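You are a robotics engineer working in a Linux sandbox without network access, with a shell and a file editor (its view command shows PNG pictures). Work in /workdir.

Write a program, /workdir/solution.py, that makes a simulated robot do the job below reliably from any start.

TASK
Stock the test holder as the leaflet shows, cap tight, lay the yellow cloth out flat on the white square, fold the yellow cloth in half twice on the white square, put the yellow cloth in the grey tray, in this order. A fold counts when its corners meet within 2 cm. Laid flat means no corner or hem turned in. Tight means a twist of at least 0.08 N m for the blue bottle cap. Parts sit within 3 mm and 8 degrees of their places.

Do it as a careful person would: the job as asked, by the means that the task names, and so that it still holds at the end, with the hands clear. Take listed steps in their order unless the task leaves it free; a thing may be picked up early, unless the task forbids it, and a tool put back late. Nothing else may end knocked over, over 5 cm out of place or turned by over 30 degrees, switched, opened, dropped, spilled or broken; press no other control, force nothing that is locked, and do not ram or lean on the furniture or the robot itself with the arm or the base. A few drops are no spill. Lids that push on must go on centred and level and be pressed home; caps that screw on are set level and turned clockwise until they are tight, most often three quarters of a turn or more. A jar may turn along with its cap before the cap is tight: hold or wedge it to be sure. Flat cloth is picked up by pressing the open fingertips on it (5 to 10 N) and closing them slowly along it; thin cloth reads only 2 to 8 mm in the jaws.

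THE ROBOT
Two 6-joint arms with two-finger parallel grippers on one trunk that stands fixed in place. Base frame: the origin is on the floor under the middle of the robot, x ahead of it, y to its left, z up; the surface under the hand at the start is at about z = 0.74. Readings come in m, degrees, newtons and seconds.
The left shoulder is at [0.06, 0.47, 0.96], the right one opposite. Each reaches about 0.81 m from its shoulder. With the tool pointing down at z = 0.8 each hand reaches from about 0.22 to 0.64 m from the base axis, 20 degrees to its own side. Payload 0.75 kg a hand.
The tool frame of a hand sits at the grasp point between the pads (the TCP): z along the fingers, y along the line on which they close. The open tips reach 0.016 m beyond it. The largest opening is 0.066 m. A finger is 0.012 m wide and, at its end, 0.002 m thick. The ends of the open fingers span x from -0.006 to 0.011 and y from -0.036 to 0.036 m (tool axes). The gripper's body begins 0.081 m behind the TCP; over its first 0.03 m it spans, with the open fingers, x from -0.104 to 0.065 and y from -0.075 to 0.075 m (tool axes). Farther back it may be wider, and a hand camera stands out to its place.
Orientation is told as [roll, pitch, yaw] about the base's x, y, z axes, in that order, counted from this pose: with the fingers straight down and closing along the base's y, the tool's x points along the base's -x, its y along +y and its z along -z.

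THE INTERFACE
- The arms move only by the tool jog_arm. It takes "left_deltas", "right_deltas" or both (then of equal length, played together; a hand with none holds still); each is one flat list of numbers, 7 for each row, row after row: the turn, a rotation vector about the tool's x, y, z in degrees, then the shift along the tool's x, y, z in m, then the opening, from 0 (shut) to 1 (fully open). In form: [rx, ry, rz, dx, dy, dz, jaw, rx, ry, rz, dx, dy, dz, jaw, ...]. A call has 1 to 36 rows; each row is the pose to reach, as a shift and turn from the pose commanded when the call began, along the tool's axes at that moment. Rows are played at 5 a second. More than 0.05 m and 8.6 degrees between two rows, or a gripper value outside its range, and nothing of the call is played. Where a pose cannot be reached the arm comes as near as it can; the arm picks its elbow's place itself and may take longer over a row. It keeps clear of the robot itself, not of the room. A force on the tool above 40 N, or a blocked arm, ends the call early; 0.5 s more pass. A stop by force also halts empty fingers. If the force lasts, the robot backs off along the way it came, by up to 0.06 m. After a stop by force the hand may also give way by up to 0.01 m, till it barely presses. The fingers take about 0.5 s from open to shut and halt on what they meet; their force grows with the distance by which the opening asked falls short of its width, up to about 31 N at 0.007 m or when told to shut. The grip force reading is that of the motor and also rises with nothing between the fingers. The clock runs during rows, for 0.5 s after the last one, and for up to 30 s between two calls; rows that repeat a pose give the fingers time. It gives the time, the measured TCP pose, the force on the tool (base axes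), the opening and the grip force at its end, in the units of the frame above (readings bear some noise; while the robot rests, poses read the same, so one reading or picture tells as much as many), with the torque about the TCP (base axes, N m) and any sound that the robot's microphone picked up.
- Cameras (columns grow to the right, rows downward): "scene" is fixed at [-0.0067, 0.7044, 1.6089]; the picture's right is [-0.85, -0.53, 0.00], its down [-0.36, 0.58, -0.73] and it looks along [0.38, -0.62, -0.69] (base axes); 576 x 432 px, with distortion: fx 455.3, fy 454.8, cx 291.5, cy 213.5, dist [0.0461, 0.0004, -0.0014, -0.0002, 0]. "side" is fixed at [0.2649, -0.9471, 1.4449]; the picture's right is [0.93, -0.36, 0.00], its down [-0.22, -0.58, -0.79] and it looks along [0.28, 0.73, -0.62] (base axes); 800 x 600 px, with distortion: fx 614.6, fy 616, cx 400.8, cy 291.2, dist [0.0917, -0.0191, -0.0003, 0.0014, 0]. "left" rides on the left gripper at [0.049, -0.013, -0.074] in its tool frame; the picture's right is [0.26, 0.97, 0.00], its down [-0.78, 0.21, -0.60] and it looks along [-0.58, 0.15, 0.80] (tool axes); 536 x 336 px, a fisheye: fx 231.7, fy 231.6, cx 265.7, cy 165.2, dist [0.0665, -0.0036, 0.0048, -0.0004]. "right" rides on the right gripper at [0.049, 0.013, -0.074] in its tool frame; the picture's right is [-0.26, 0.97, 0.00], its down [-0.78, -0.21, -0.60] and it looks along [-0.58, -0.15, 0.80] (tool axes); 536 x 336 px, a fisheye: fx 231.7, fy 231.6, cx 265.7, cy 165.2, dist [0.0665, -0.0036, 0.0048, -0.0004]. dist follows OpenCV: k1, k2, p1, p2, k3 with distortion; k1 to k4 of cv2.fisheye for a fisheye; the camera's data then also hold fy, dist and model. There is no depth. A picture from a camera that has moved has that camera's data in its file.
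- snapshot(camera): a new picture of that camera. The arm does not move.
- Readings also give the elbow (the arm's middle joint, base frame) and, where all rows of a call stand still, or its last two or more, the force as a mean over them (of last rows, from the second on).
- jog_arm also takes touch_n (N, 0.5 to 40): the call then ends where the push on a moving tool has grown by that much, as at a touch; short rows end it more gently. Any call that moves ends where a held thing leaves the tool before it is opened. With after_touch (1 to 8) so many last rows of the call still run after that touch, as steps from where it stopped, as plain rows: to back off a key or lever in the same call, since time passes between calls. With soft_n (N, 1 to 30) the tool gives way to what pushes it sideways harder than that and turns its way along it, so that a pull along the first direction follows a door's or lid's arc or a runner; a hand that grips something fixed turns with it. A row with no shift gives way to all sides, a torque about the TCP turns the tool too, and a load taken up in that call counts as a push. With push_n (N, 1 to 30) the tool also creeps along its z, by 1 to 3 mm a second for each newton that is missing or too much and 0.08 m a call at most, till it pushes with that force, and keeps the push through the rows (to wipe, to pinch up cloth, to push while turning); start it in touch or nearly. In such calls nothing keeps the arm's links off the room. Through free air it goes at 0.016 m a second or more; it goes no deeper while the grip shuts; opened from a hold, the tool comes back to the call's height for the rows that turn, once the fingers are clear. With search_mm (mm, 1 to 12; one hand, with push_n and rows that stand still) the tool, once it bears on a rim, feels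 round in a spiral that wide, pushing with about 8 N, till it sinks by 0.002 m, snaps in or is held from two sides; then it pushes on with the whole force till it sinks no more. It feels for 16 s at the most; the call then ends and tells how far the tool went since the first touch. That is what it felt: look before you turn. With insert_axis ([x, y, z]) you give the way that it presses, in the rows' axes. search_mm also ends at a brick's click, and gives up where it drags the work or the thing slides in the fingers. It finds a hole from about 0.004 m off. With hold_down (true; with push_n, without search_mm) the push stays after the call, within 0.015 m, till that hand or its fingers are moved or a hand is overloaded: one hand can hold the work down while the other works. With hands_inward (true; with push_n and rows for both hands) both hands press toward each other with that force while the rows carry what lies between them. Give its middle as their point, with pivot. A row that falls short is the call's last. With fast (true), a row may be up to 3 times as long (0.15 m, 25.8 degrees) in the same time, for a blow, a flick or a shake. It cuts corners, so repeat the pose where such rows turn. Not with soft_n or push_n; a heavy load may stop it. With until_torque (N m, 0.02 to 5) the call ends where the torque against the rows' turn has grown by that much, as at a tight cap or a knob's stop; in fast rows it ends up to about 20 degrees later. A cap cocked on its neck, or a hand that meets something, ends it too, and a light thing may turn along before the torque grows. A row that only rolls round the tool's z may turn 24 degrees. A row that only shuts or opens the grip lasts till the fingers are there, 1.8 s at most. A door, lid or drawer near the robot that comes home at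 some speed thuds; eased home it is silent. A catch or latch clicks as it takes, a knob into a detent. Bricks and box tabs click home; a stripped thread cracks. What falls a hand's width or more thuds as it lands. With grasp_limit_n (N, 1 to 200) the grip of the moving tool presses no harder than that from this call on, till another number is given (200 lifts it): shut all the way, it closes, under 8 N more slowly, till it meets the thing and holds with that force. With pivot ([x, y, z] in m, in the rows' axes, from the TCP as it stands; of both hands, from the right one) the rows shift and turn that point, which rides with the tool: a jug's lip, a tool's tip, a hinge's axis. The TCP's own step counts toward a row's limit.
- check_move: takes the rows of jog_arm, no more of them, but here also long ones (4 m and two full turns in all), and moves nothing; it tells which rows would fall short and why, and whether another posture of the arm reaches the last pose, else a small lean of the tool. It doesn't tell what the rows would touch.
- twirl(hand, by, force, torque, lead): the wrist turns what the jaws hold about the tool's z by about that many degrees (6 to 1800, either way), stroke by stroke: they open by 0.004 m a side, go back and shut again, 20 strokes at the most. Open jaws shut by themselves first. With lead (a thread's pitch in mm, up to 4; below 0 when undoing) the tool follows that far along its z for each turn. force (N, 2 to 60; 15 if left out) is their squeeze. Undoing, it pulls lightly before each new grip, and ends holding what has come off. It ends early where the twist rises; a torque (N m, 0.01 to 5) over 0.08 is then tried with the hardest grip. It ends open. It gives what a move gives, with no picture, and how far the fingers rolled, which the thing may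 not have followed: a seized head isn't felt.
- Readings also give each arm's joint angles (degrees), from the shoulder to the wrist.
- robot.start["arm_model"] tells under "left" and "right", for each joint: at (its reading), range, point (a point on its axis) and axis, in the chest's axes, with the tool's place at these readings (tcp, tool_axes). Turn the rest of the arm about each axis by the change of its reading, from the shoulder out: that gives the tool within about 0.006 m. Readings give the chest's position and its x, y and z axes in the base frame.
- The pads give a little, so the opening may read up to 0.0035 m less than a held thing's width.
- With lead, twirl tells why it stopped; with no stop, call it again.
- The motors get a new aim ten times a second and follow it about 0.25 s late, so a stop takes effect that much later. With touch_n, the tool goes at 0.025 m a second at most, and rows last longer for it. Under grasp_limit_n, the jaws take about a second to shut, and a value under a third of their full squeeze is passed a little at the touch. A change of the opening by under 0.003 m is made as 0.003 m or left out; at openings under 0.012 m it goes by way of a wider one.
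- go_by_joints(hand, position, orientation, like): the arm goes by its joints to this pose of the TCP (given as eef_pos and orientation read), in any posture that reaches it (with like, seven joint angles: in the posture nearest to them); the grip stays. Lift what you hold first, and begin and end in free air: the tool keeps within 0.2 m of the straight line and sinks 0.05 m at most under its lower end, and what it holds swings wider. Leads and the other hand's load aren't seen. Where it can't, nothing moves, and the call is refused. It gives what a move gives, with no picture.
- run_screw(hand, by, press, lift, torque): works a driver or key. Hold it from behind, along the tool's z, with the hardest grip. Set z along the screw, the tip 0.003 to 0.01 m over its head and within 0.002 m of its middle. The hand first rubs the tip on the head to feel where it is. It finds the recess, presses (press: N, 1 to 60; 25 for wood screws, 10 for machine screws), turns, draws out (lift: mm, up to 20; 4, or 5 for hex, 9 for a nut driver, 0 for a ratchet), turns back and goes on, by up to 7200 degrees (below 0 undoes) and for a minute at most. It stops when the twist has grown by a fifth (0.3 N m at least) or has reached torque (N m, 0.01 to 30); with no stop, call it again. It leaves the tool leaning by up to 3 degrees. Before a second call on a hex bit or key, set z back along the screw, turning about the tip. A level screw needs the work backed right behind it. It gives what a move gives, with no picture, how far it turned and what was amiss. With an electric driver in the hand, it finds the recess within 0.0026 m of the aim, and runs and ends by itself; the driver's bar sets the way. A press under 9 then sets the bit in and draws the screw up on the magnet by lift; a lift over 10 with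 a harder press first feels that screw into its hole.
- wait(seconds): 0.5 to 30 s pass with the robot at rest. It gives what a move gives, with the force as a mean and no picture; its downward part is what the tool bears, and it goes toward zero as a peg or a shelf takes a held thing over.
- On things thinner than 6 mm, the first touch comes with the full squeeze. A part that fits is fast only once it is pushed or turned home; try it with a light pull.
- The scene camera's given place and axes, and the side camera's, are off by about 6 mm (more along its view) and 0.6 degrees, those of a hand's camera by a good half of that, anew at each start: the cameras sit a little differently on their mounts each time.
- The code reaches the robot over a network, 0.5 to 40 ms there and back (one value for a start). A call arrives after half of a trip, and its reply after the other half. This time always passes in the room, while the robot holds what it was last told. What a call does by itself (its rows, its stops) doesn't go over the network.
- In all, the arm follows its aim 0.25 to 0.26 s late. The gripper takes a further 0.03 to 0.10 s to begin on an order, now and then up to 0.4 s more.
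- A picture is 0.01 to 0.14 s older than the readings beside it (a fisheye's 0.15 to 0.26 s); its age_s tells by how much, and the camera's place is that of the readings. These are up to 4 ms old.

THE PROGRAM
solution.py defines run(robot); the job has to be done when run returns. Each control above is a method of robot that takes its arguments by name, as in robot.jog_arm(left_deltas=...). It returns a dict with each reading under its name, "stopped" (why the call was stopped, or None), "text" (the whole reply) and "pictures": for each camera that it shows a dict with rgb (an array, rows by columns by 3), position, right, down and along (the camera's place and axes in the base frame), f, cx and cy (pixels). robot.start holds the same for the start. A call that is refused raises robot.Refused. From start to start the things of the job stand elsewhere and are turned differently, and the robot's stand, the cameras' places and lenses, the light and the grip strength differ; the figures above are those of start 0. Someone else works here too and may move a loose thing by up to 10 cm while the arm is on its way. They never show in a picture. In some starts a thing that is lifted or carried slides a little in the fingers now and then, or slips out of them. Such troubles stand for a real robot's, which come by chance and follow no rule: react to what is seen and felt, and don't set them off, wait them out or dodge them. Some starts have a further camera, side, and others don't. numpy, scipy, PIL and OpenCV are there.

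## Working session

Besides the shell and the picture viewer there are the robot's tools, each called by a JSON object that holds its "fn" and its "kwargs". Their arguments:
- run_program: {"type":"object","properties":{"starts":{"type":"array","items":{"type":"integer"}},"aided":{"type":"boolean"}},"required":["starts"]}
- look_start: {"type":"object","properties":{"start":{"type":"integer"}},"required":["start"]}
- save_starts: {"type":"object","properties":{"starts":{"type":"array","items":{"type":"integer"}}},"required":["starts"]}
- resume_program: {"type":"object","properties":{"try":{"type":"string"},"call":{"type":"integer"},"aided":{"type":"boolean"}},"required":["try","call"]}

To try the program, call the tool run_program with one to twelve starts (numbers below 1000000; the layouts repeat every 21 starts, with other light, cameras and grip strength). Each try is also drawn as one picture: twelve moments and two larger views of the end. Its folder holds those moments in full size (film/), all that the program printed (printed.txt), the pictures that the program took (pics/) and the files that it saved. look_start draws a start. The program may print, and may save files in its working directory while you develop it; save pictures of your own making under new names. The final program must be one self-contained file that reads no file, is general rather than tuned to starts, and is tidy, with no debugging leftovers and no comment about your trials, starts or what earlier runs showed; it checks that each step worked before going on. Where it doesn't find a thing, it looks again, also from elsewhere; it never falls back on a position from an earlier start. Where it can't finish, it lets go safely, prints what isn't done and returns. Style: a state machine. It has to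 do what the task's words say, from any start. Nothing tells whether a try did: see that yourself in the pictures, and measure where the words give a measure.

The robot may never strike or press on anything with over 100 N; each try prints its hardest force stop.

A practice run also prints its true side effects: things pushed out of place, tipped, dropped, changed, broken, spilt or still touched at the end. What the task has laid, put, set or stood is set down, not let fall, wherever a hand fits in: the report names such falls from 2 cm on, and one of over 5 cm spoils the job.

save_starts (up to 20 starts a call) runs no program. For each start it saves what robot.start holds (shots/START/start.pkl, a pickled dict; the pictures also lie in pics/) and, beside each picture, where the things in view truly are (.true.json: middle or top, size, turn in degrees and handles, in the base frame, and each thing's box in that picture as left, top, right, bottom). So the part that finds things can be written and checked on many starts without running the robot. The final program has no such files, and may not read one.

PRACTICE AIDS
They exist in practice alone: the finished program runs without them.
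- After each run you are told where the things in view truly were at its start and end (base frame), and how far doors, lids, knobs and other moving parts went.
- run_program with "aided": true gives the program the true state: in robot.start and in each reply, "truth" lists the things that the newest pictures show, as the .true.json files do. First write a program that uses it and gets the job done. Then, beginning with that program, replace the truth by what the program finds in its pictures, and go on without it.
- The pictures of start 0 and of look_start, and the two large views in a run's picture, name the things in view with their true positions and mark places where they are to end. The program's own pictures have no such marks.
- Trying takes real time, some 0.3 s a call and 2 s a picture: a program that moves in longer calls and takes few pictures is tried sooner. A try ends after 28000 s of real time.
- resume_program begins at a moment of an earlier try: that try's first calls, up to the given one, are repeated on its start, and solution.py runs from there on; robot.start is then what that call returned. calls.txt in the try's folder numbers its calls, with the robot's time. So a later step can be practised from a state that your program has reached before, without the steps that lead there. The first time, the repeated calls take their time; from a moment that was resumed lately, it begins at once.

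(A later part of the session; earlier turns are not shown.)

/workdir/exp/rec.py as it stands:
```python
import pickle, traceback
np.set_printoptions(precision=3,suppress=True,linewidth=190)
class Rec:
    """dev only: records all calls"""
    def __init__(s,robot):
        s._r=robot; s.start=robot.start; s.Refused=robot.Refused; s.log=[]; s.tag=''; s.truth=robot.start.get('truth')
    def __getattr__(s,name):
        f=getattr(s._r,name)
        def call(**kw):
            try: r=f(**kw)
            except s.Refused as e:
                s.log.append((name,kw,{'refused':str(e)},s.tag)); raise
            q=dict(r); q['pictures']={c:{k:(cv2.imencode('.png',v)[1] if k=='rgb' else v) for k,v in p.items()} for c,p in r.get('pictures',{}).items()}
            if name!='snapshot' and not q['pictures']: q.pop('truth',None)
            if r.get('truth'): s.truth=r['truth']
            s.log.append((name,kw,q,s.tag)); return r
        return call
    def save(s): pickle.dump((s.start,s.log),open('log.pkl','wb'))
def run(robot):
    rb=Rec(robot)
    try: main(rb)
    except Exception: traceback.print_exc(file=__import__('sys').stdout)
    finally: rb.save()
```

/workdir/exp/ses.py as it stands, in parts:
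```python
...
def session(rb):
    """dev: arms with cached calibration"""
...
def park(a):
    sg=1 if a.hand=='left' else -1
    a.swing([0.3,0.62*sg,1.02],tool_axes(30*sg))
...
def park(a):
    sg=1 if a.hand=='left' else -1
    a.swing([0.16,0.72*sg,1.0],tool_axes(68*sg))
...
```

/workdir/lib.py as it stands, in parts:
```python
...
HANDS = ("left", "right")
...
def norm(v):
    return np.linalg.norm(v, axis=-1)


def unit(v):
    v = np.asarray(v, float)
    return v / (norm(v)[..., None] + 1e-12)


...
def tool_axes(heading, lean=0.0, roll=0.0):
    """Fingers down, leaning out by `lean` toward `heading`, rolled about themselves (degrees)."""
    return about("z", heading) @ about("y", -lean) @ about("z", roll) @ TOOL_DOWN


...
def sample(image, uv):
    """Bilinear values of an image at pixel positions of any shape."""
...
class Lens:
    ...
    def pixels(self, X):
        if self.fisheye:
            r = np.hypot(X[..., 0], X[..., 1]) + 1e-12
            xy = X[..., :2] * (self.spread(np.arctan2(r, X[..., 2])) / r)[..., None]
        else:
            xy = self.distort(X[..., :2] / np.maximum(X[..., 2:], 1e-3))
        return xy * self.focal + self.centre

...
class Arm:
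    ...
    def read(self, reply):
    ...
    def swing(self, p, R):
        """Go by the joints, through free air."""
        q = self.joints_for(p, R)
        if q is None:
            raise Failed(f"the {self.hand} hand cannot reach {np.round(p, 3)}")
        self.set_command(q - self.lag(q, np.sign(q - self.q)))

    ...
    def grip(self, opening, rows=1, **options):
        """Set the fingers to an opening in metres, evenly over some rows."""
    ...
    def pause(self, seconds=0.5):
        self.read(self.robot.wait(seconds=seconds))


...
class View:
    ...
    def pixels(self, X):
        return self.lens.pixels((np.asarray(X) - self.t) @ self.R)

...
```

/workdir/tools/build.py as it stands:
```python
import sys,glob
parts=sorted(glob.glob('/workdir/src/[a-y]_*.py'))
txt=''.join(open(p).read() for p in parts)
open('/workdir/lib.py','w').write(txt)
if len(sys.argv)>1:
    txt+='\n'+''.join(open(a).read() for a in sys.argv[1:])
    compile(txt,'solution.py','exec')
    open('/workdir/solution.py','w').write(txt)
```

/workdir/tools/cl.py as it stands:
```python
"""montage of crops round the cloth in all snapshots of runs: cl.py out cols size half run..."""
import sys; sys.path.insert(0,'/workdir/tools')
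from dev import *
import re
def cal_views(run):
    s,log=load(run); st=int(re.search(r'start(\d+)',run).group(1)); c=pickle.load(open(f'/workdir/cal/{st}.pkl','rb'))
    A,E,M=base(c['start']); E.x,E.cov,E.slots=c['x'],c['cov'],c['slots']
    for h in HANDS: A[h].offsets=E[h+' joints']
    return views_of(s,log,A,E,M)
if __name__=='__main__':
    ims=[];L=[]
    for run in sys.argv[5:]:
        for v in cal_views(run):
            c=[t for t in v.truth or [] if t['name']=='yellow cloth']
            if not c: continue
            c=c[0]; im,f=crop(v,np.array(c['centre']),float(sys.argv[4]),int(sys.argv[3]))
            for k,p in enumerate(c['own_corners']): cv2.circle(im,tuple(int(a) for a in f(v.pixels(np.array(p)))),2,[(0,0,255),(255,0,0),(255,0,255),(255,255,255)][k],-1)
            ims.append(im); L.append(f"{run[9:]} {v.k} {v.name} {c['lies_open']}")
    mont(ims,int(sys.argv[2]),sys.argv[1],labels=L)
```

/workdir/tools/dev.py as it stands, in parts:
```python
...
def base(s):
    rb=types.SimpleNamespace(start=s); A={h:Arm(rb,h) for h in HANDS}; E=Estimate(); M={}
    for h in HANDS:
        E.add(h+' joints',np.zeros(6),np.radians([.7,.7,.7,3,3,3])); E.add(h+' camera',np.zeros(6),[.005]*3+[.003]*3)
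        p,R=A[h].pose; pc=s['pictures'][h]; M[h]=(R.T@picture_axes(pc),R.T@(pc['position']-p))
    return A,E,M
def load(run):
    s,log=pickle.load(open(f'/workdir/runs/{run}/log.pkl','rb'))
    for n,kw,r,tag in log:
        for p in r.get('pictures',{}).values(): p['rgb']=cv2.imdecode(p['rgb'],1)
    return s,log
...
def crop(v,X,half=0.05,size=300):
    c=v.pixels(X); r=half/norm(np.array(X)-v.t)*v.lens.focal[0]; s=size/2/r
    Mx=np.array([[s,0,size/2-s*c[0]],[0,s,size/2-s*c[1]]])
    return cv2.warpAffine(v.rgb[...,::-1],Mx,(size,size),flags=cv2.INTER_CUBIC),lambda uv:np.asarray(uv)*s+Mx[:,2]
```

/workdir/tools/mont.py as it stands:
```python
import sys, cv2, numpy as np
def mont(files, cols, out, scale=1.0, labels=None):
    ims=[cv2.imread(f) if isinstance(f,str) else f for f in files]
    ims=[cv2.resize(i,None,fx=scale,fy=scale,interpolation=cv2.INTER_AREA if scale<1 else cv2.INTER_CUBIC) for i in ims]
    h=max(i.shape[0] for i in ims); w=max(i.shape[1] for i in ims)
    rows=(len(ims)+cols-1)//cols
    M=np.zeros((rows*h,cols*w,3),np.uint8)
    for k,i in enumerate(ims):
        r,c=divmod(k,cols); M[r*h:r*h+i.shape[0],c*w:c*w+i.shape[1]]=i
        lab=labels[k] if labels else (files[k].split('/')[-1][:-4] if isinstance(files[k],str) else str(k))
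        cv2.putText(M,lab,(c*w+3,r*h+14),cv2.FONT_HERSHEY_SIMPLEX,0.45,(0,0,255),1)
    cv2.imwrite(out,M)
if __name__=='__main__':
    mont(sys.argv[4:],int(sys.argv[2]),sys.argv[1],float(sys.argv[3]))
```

View /workdir/view/a.png

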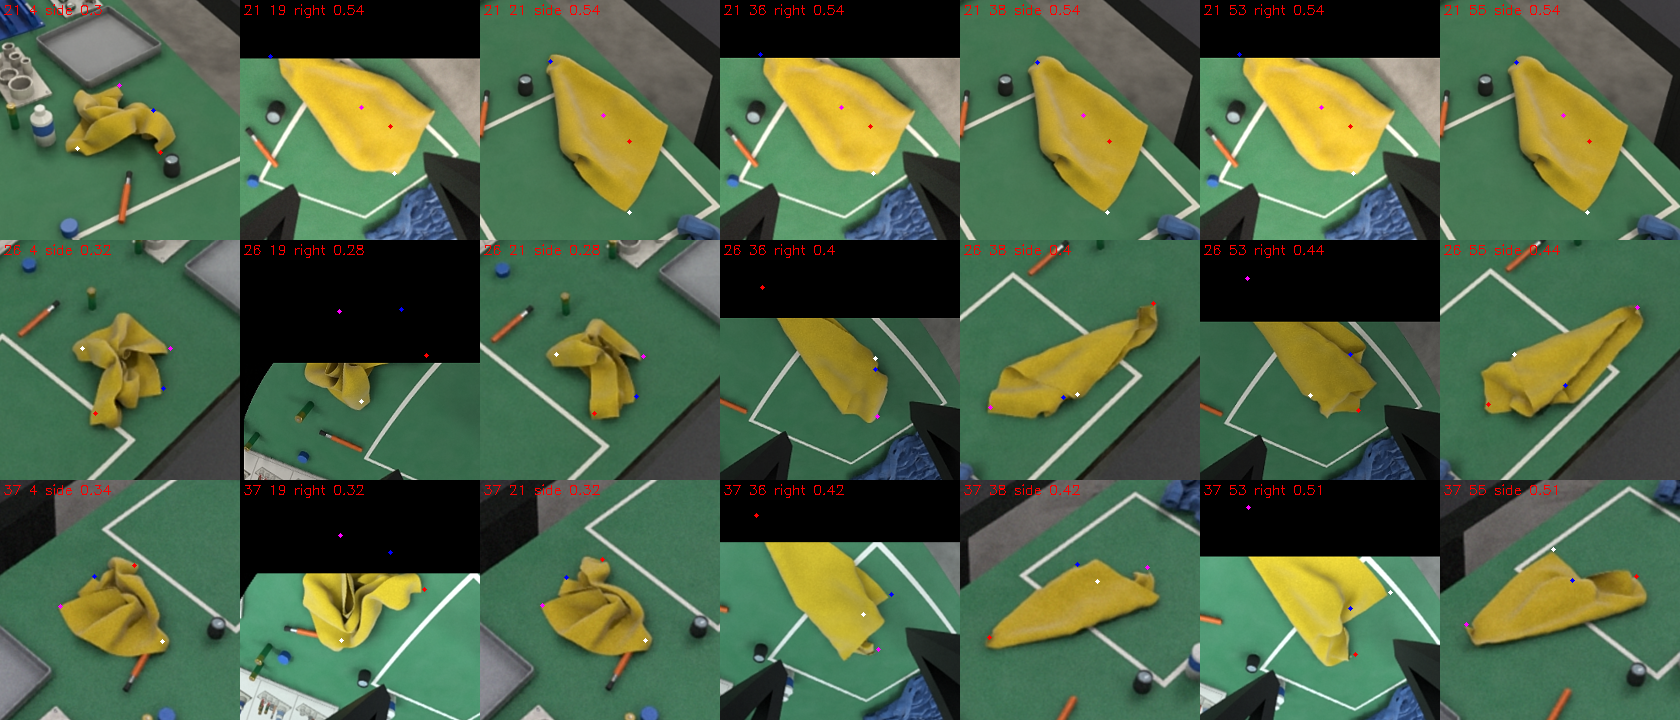

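```bash
cd /workdir && cat > exp/e2.py <<'E'
def main(rb):
    st,A,E,M=session(rb)
    L,a=A['left'],A['right']
    P=np.array([0.40,-0.10,0.93])
    L.swing([0.36,0.16,0.97],tool_axes(-75,50))
    rb.tag='shape'
    a.grip(0.04)
    for roll in range(-165,166,30):
        a.swing(P,tool_axes(45,0,roll)); a.pause(0.5); rb.snapshot(camera='left')
    park(L); rb.tag='fingers'
    a.swing([0.45,0.0,0.88],tool_axes(50,15,-20))
    for o in (0.066,0.05,0.034,0.025,0.014,0.0):
        a.grip(o); a.pause(0.5); rb.snapshot(camera='right')
E
python3 tools/build.py exp/rec.py exp/ses.py exp/e2.py
```

```text
(no output)
```

{"fn": "run_program", "kwargs": {"starts": [21], "aided": true}}

```text
start 21: the program ran to its end; ended at 48 s after 59 calls; force stops 0; side effects: none; picture: runs/011_start21/film.png
truly, at the start (base frame, m): cleaner bottle middle [0.593, -0.317, 0.776], turned -40.0 degrees; black loupe middle [0.453, -0.145, 0.755], turned -119.0 degrees; orange brush middle [0.541, -0.136, 0.745], turned 144.0 degrees; green test cell middle [0.695, -0.495, 0.765], turned -111.0 degrees; green test cell middle [0.622, -0.463, 0.765], turned 171.0 degrees; green test cell middle [0.623, -0.372, 0.765], turned 175.0 degrees; blue bottle cap middle [0.637, -0.125, 0.747], turned -19.0 degrees; yellow cloth middle [0.479, -0.274, 0.762], its own corners [[0.45, -0.192, 0.741], [0.409, -0.285, 0.741], [0.429, -0.374, 0.742], [0.56, -0.272, 0.741]], 30% lying open; white square top [0.485, 0.04, 0.74], turned -90.0 degrees; grey tray top [0.406, -0.491, 0.743], turned -81.0 degrees; grey tray middle [0.406, -0.491, 0.751], turned -81.0 degrees; silver power switch middle [0.355, -0.636, 0.757], turned -90.0 degrees; green safe speaker middle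 [0.397, -0.636, 0.756], turned -90.0 degrees; silver power switch middle [0.355, -0.672, 0.757], turned -90.0 degrees; green safe speaker middle [0.397, -0.672, 0.756], turned -90.0 degrees; white parts board middle [0.375, -0.69, 0.747], turned -90.0 degrees
truly, at the end (base frame, m): cleaner bottle middle [0.593, -0.317, 0.776], turned -40.0 degrees; black loupe middle [0.453, -0.145, 0.755], turned -119.0 degrees; orange brush middle [0.541, -0.136, 0.745], turned 144.0 degrees; green test cell middle [0.695, -0.495, 0.765], turned -111.0 degrees; green test cell middle [0.622, -0.463, 0.765], turned 171.0 degrees; green test cell middle [0.623, -0.372, 0.765], turned 175.0 degrees; blue bottle cap middle [0.637, -0.125, 0.747], turned -19.0 degrees; yellow cloth middle [0.479, -0.274, 0.762], its own corners [[0.45, -0.192, 0.741], [0.409, -0.285, 0.741], [0.429, -0.374, 0.742], [0.56, -0.272, 0.741]], 30% lying open; white square top [0.485, 0.04, 0.74], turned -90.0 degrees; grey tray top [0.406, -0.491, 0.743], turned -81.0 degrees; blue t-shirt middle [0.555, 0.368, 0.757], its own corners (two of the hem, then the upper outer ends) [[0.399, 0.189, 0.767], [0.652, 0.311, 0.796], [0.694, 0.361, 0.799], [0.354, 0.491, 0.744]], the middle of its top edge [0.637, 0.487, 0.757], 30% lying open; folded blue t-shirt middle [0.503, 0.686, 0.769], turned -89.0 degrees; folded blue t-shirt middle [0.509, 0.693, 0.75], turned -91.0 degrees
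```

```bash
cd /workdir && cat runs/011_start*/out.txt | cut -c1-200 | grep -v '^  *[~^]'; python3 tools/mont.py view/a.png 4 0.7 $(ls runs/011_start21/pics/*.png | grep -v 000_ | sed -n '1p;2p;3p;4p;5p;6p;7p;8p;13p;15p;17p;18p')
```

```text
(no output)
```

View /workdir/view/a.png

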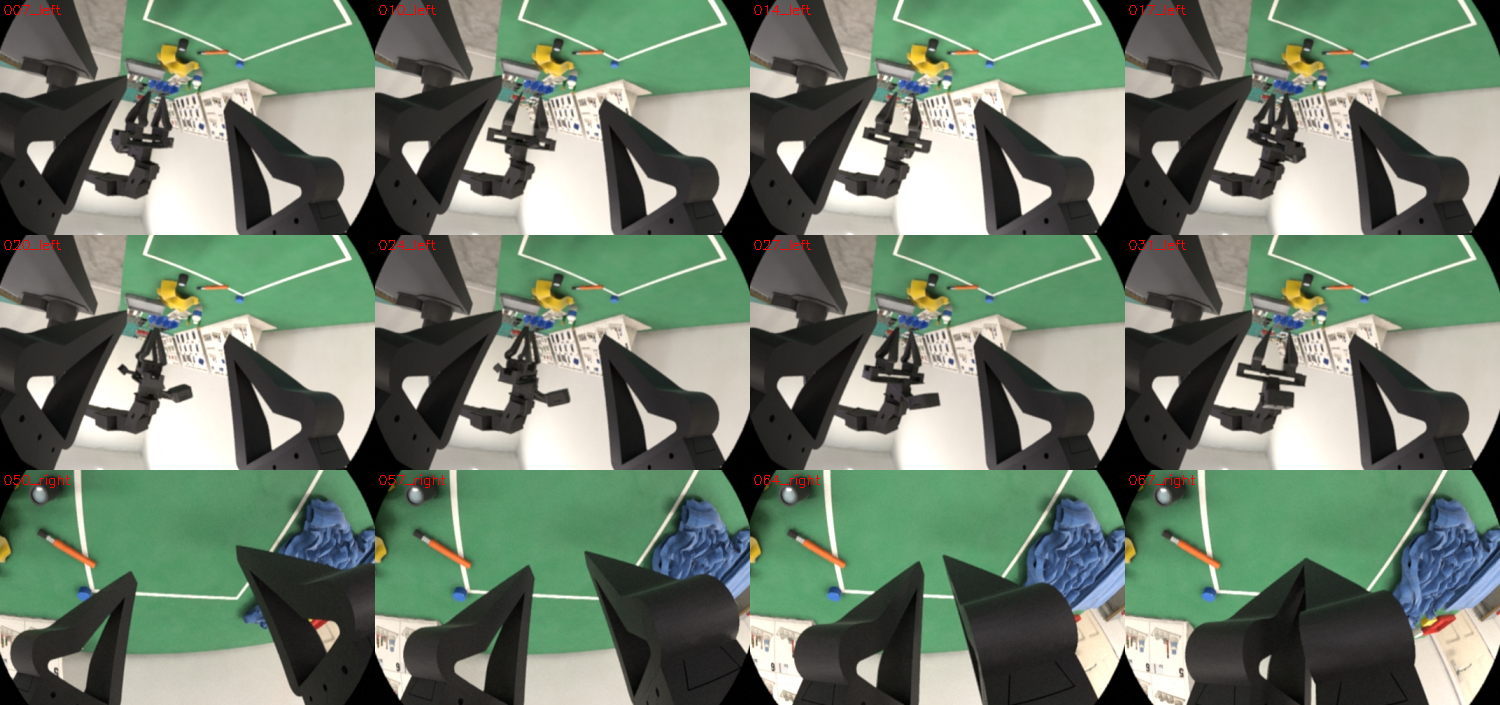

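```bash
cd /workdir && cat > /tmp/v.py <<'E'
import sys; sys.path.insert(0,'/workdir/tools')
from cl import *
s,log=load('011_start21'); V=cal_views('011_start21'); c=pickle.load(open('cal/21.pkl','rb')); A,E,M=base(c['start']); E.x,E.cov,E.slots=c['x'],c['cov'],c['slots']
a=A['right']; a.offsets=E['right joints']
W=[]
for v in V:
    if v.tag!='shape': continue
    a.read(log[v.k-2][2]); p,R=a.pose; d=R.T@unit(v.t-p); W.append((v,p,R,d)); print(d)
ims=[]
for ax,sg in ((0,1),(0,-1),(1,1),(1,-1)):
    v,p,R,d=max(W,key=lambda w:w[3][ax]*sg)
    u,z=np.meshgrid(np.arange(-0.12,0.10,0.0005),np.arange(-0.2,0.04,0.0005))
    X=np.zeros(u.shape+(3,)); X[...,1-ax]=u; X[...,2]=z
    im=cv2.remap(v.rgb[...,::-1],v.pixels(X@R.T+p).astype(np.float32),None,cv2.INTER_CUBIC)
    im=(255*(im/255.)**0.6).astype(np.uint8)
    for g in range(-200,100,20):
        for gz in range(-200,40,20): cv2.circle(im,((g+120)*2,(gz+200)*2),1,(0,0,255) if g and gz else (255,0,0),-1)
    ims.append(im)
mont(ims,4,'view/a.png',labels=['y-z from +x','y-z from -x','x-z from +y','x-z from -y'])
E
python3 /tmp/v.py
```

```text
[ 0.75 -0.65 -0.13]
[ 0.97 -0.2  -0.13]
[ 0.94  0.31 -0.13]
[ 0.66  0.74 -0.12]
[ 0.2   0.97 -0.13]
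[-0.31  0.94 -0.13]
[-0.74  0.66 -0.12]
[-0.97  0.2  -0.13]
[-0.94 -0.32 -0.14]
[-0.66 -0.74 -0.14]
[-0.2  -0.97 -0.12]
[ 0.31 -0.94 -0.13]
```

View /workdir/view/a.png

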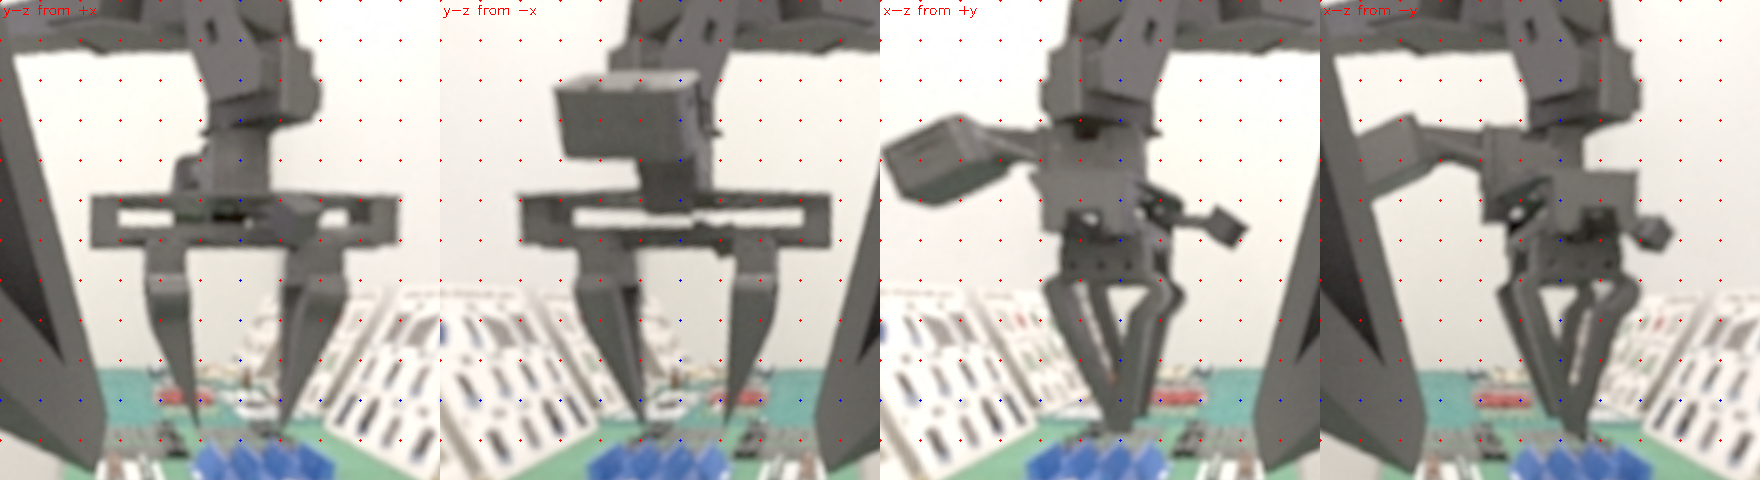

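```bash
cd /workdir && cat > /tmp/v.py <<'E'
import sys; sys.path.insert(0,'/workdir/tools')
from cl import *
s,log=load('011_start21'); V=cal_views('011_start21'); c=pickle.load(open('cal/21.pkl','rb')); A,E,M=base(c['start']); E.x,E.cov,E.slots=c['x'],c['cov'],c['slots']
a=A['right']; a.offsets=E['right joints']
x,y,z=np.meshgrid(np.arange(-.035,.035,.0005),np.arange(-.008,.032,.0005),np.arange(-.07,.025,.0005),indexing='ij')
ims=[]
for sg in (1,-1):
    keep=np.ones(x.shape,np.float32); soft=np.zeros(x.shape,np.float32)
    for v in V:
        a.read(log[v.k-2][2]); p,R=a.pose
        X=np.stack([x,sg*(y+a.opening/2),z],-1).astype(np.float32)
        dark=(v.rgb.max(2)<(70 if v.tag=='fingers' else 100)).astype(np.float32)
        uv=v.pixels(X@R.T+p); ins=(uv[...,0]>0)&(uv[...,0]<535)&(uv[...,1]>0)&(uv[...,1]<335)
        m=np.where(ins,sample(dark,uv),1)
        if v.tag=='fingers': keep=np.minimum(keep,m); print(a.opening,end=' ')
        else: soft+=1-m
    K=(keep>0.5)&(soft<2.0)
    for zz in range(16,-62,-6):
        k=int(round((zz/1e3+.07)/.0005)); ii,jj=np.nonzero(K[:,:,k])
        if len(ii): print(sg,zz,'x',(x[ii.min(),0,0]*1e3).round(1),(x[ii.max(),0,0]*1e3).round(1),'y',(y[0,jj.min(),0]*1e3).round(1),(y[0,jj.max(),0]*1e3).round(1))
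E
python3 /tmp/v.py
```

```text
0.066 0.0499 0.0341 0.0251 0.0139 0.0 1 10 x 0.5 7.0 y 1.5 4.0
1 4 x -2.0 8.0 y 2.0 6.5
1 -2 x -8.5 10.0 y 2.5 9.5
1 -8 x -11.0 12.0 y 3.0 13.5
1 -14 x -13.0 13.5 y 3.5 16.0
1 -20 x -14.5 17.0 y 4.0 18.0
1 -26 x -17.0 17.5 y 4.5 21.5
1 -32 x -19.5 18.0 y 5.0 24.5
1 -38 x -21.5 23.0 y 5.0 24.5
1 -44 x -24.0 27.0 y 6.0 25.5
1 -50 x -26.0 30.0 y 6.0 28.5
1 -56 x -28.0 29.0 y 7.5 29.0
0.066 0.0499 0.0341 0.0251 0.0139 0.0 -1 10 x -0.5 8.0 y -1.0 3.5
-1 4 x -4.0 10.0 y -1.0 6.5
-1 -2 x -6.5 11.5 y -1.0 9.0
-1 -8 x -9.5 13.5 y -1.0 12.5
-1 -14 x -11.5 15.0 y 0.0 15.0
-1 -20 x -14.5 15.5 y -0.5 17.5
-1 -26 x -17.5 16.5 y -1.0 21.0
-1 -32 x -19.5 18.0 y 0.5 24.0
-1 -38 x -21.5 19.5 y 0.5 26.0
-1 -44 x -24.5 23.0 y 1.0 27.5
-1 -50 x -31.0 28.0 y 4.5 26.0
-1 -56 x -32.0 28.5 y 6.0 26.0
```

```bash
cd /workdir && cat > /tmp/v.py <<'E'
import sys; sys.path.insert(0,'/workdir/tools')
from dev import *
D=[pickle.load(open(f'runs/006_start{st}/cal.pkl','rb')) for st in (21,3,26,7,31,37)]
ims=[]
for name,half in (('cleaner bottle',.05),('black loupe',.028),('blue bottle cap',.024),('green test cell',.035),('orange brush',.055)):
    C=[]
    for s,A,E,M,V in D:
        for t in s['truth']:
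            if t['name']!=name: continue
            X=np.array(t['centre'])
            for v in V:
                if v.name not in HANDS: continue
                uv=v.pixels(X); d=unit(v.t-X)
                if 30<uv[0]<500 and 25<uv[1]<110 or (200<uv[0]<300 and 25<uv[1]<260): C.append((norm(v.t-X)*(0.5+d[2]),v,X))
    C.sort(key=lambda c:c[0])
    for _,v,X in C[:3]:
        im,f=crop(v,X,half,320); ims.append(im[::-1,::-1])
mont([ims[i*3+j] for j in range(3) for i in range(5)],5,'view/a.png')
E
python3 /tmp/v.py
```

```text
(no output)
```

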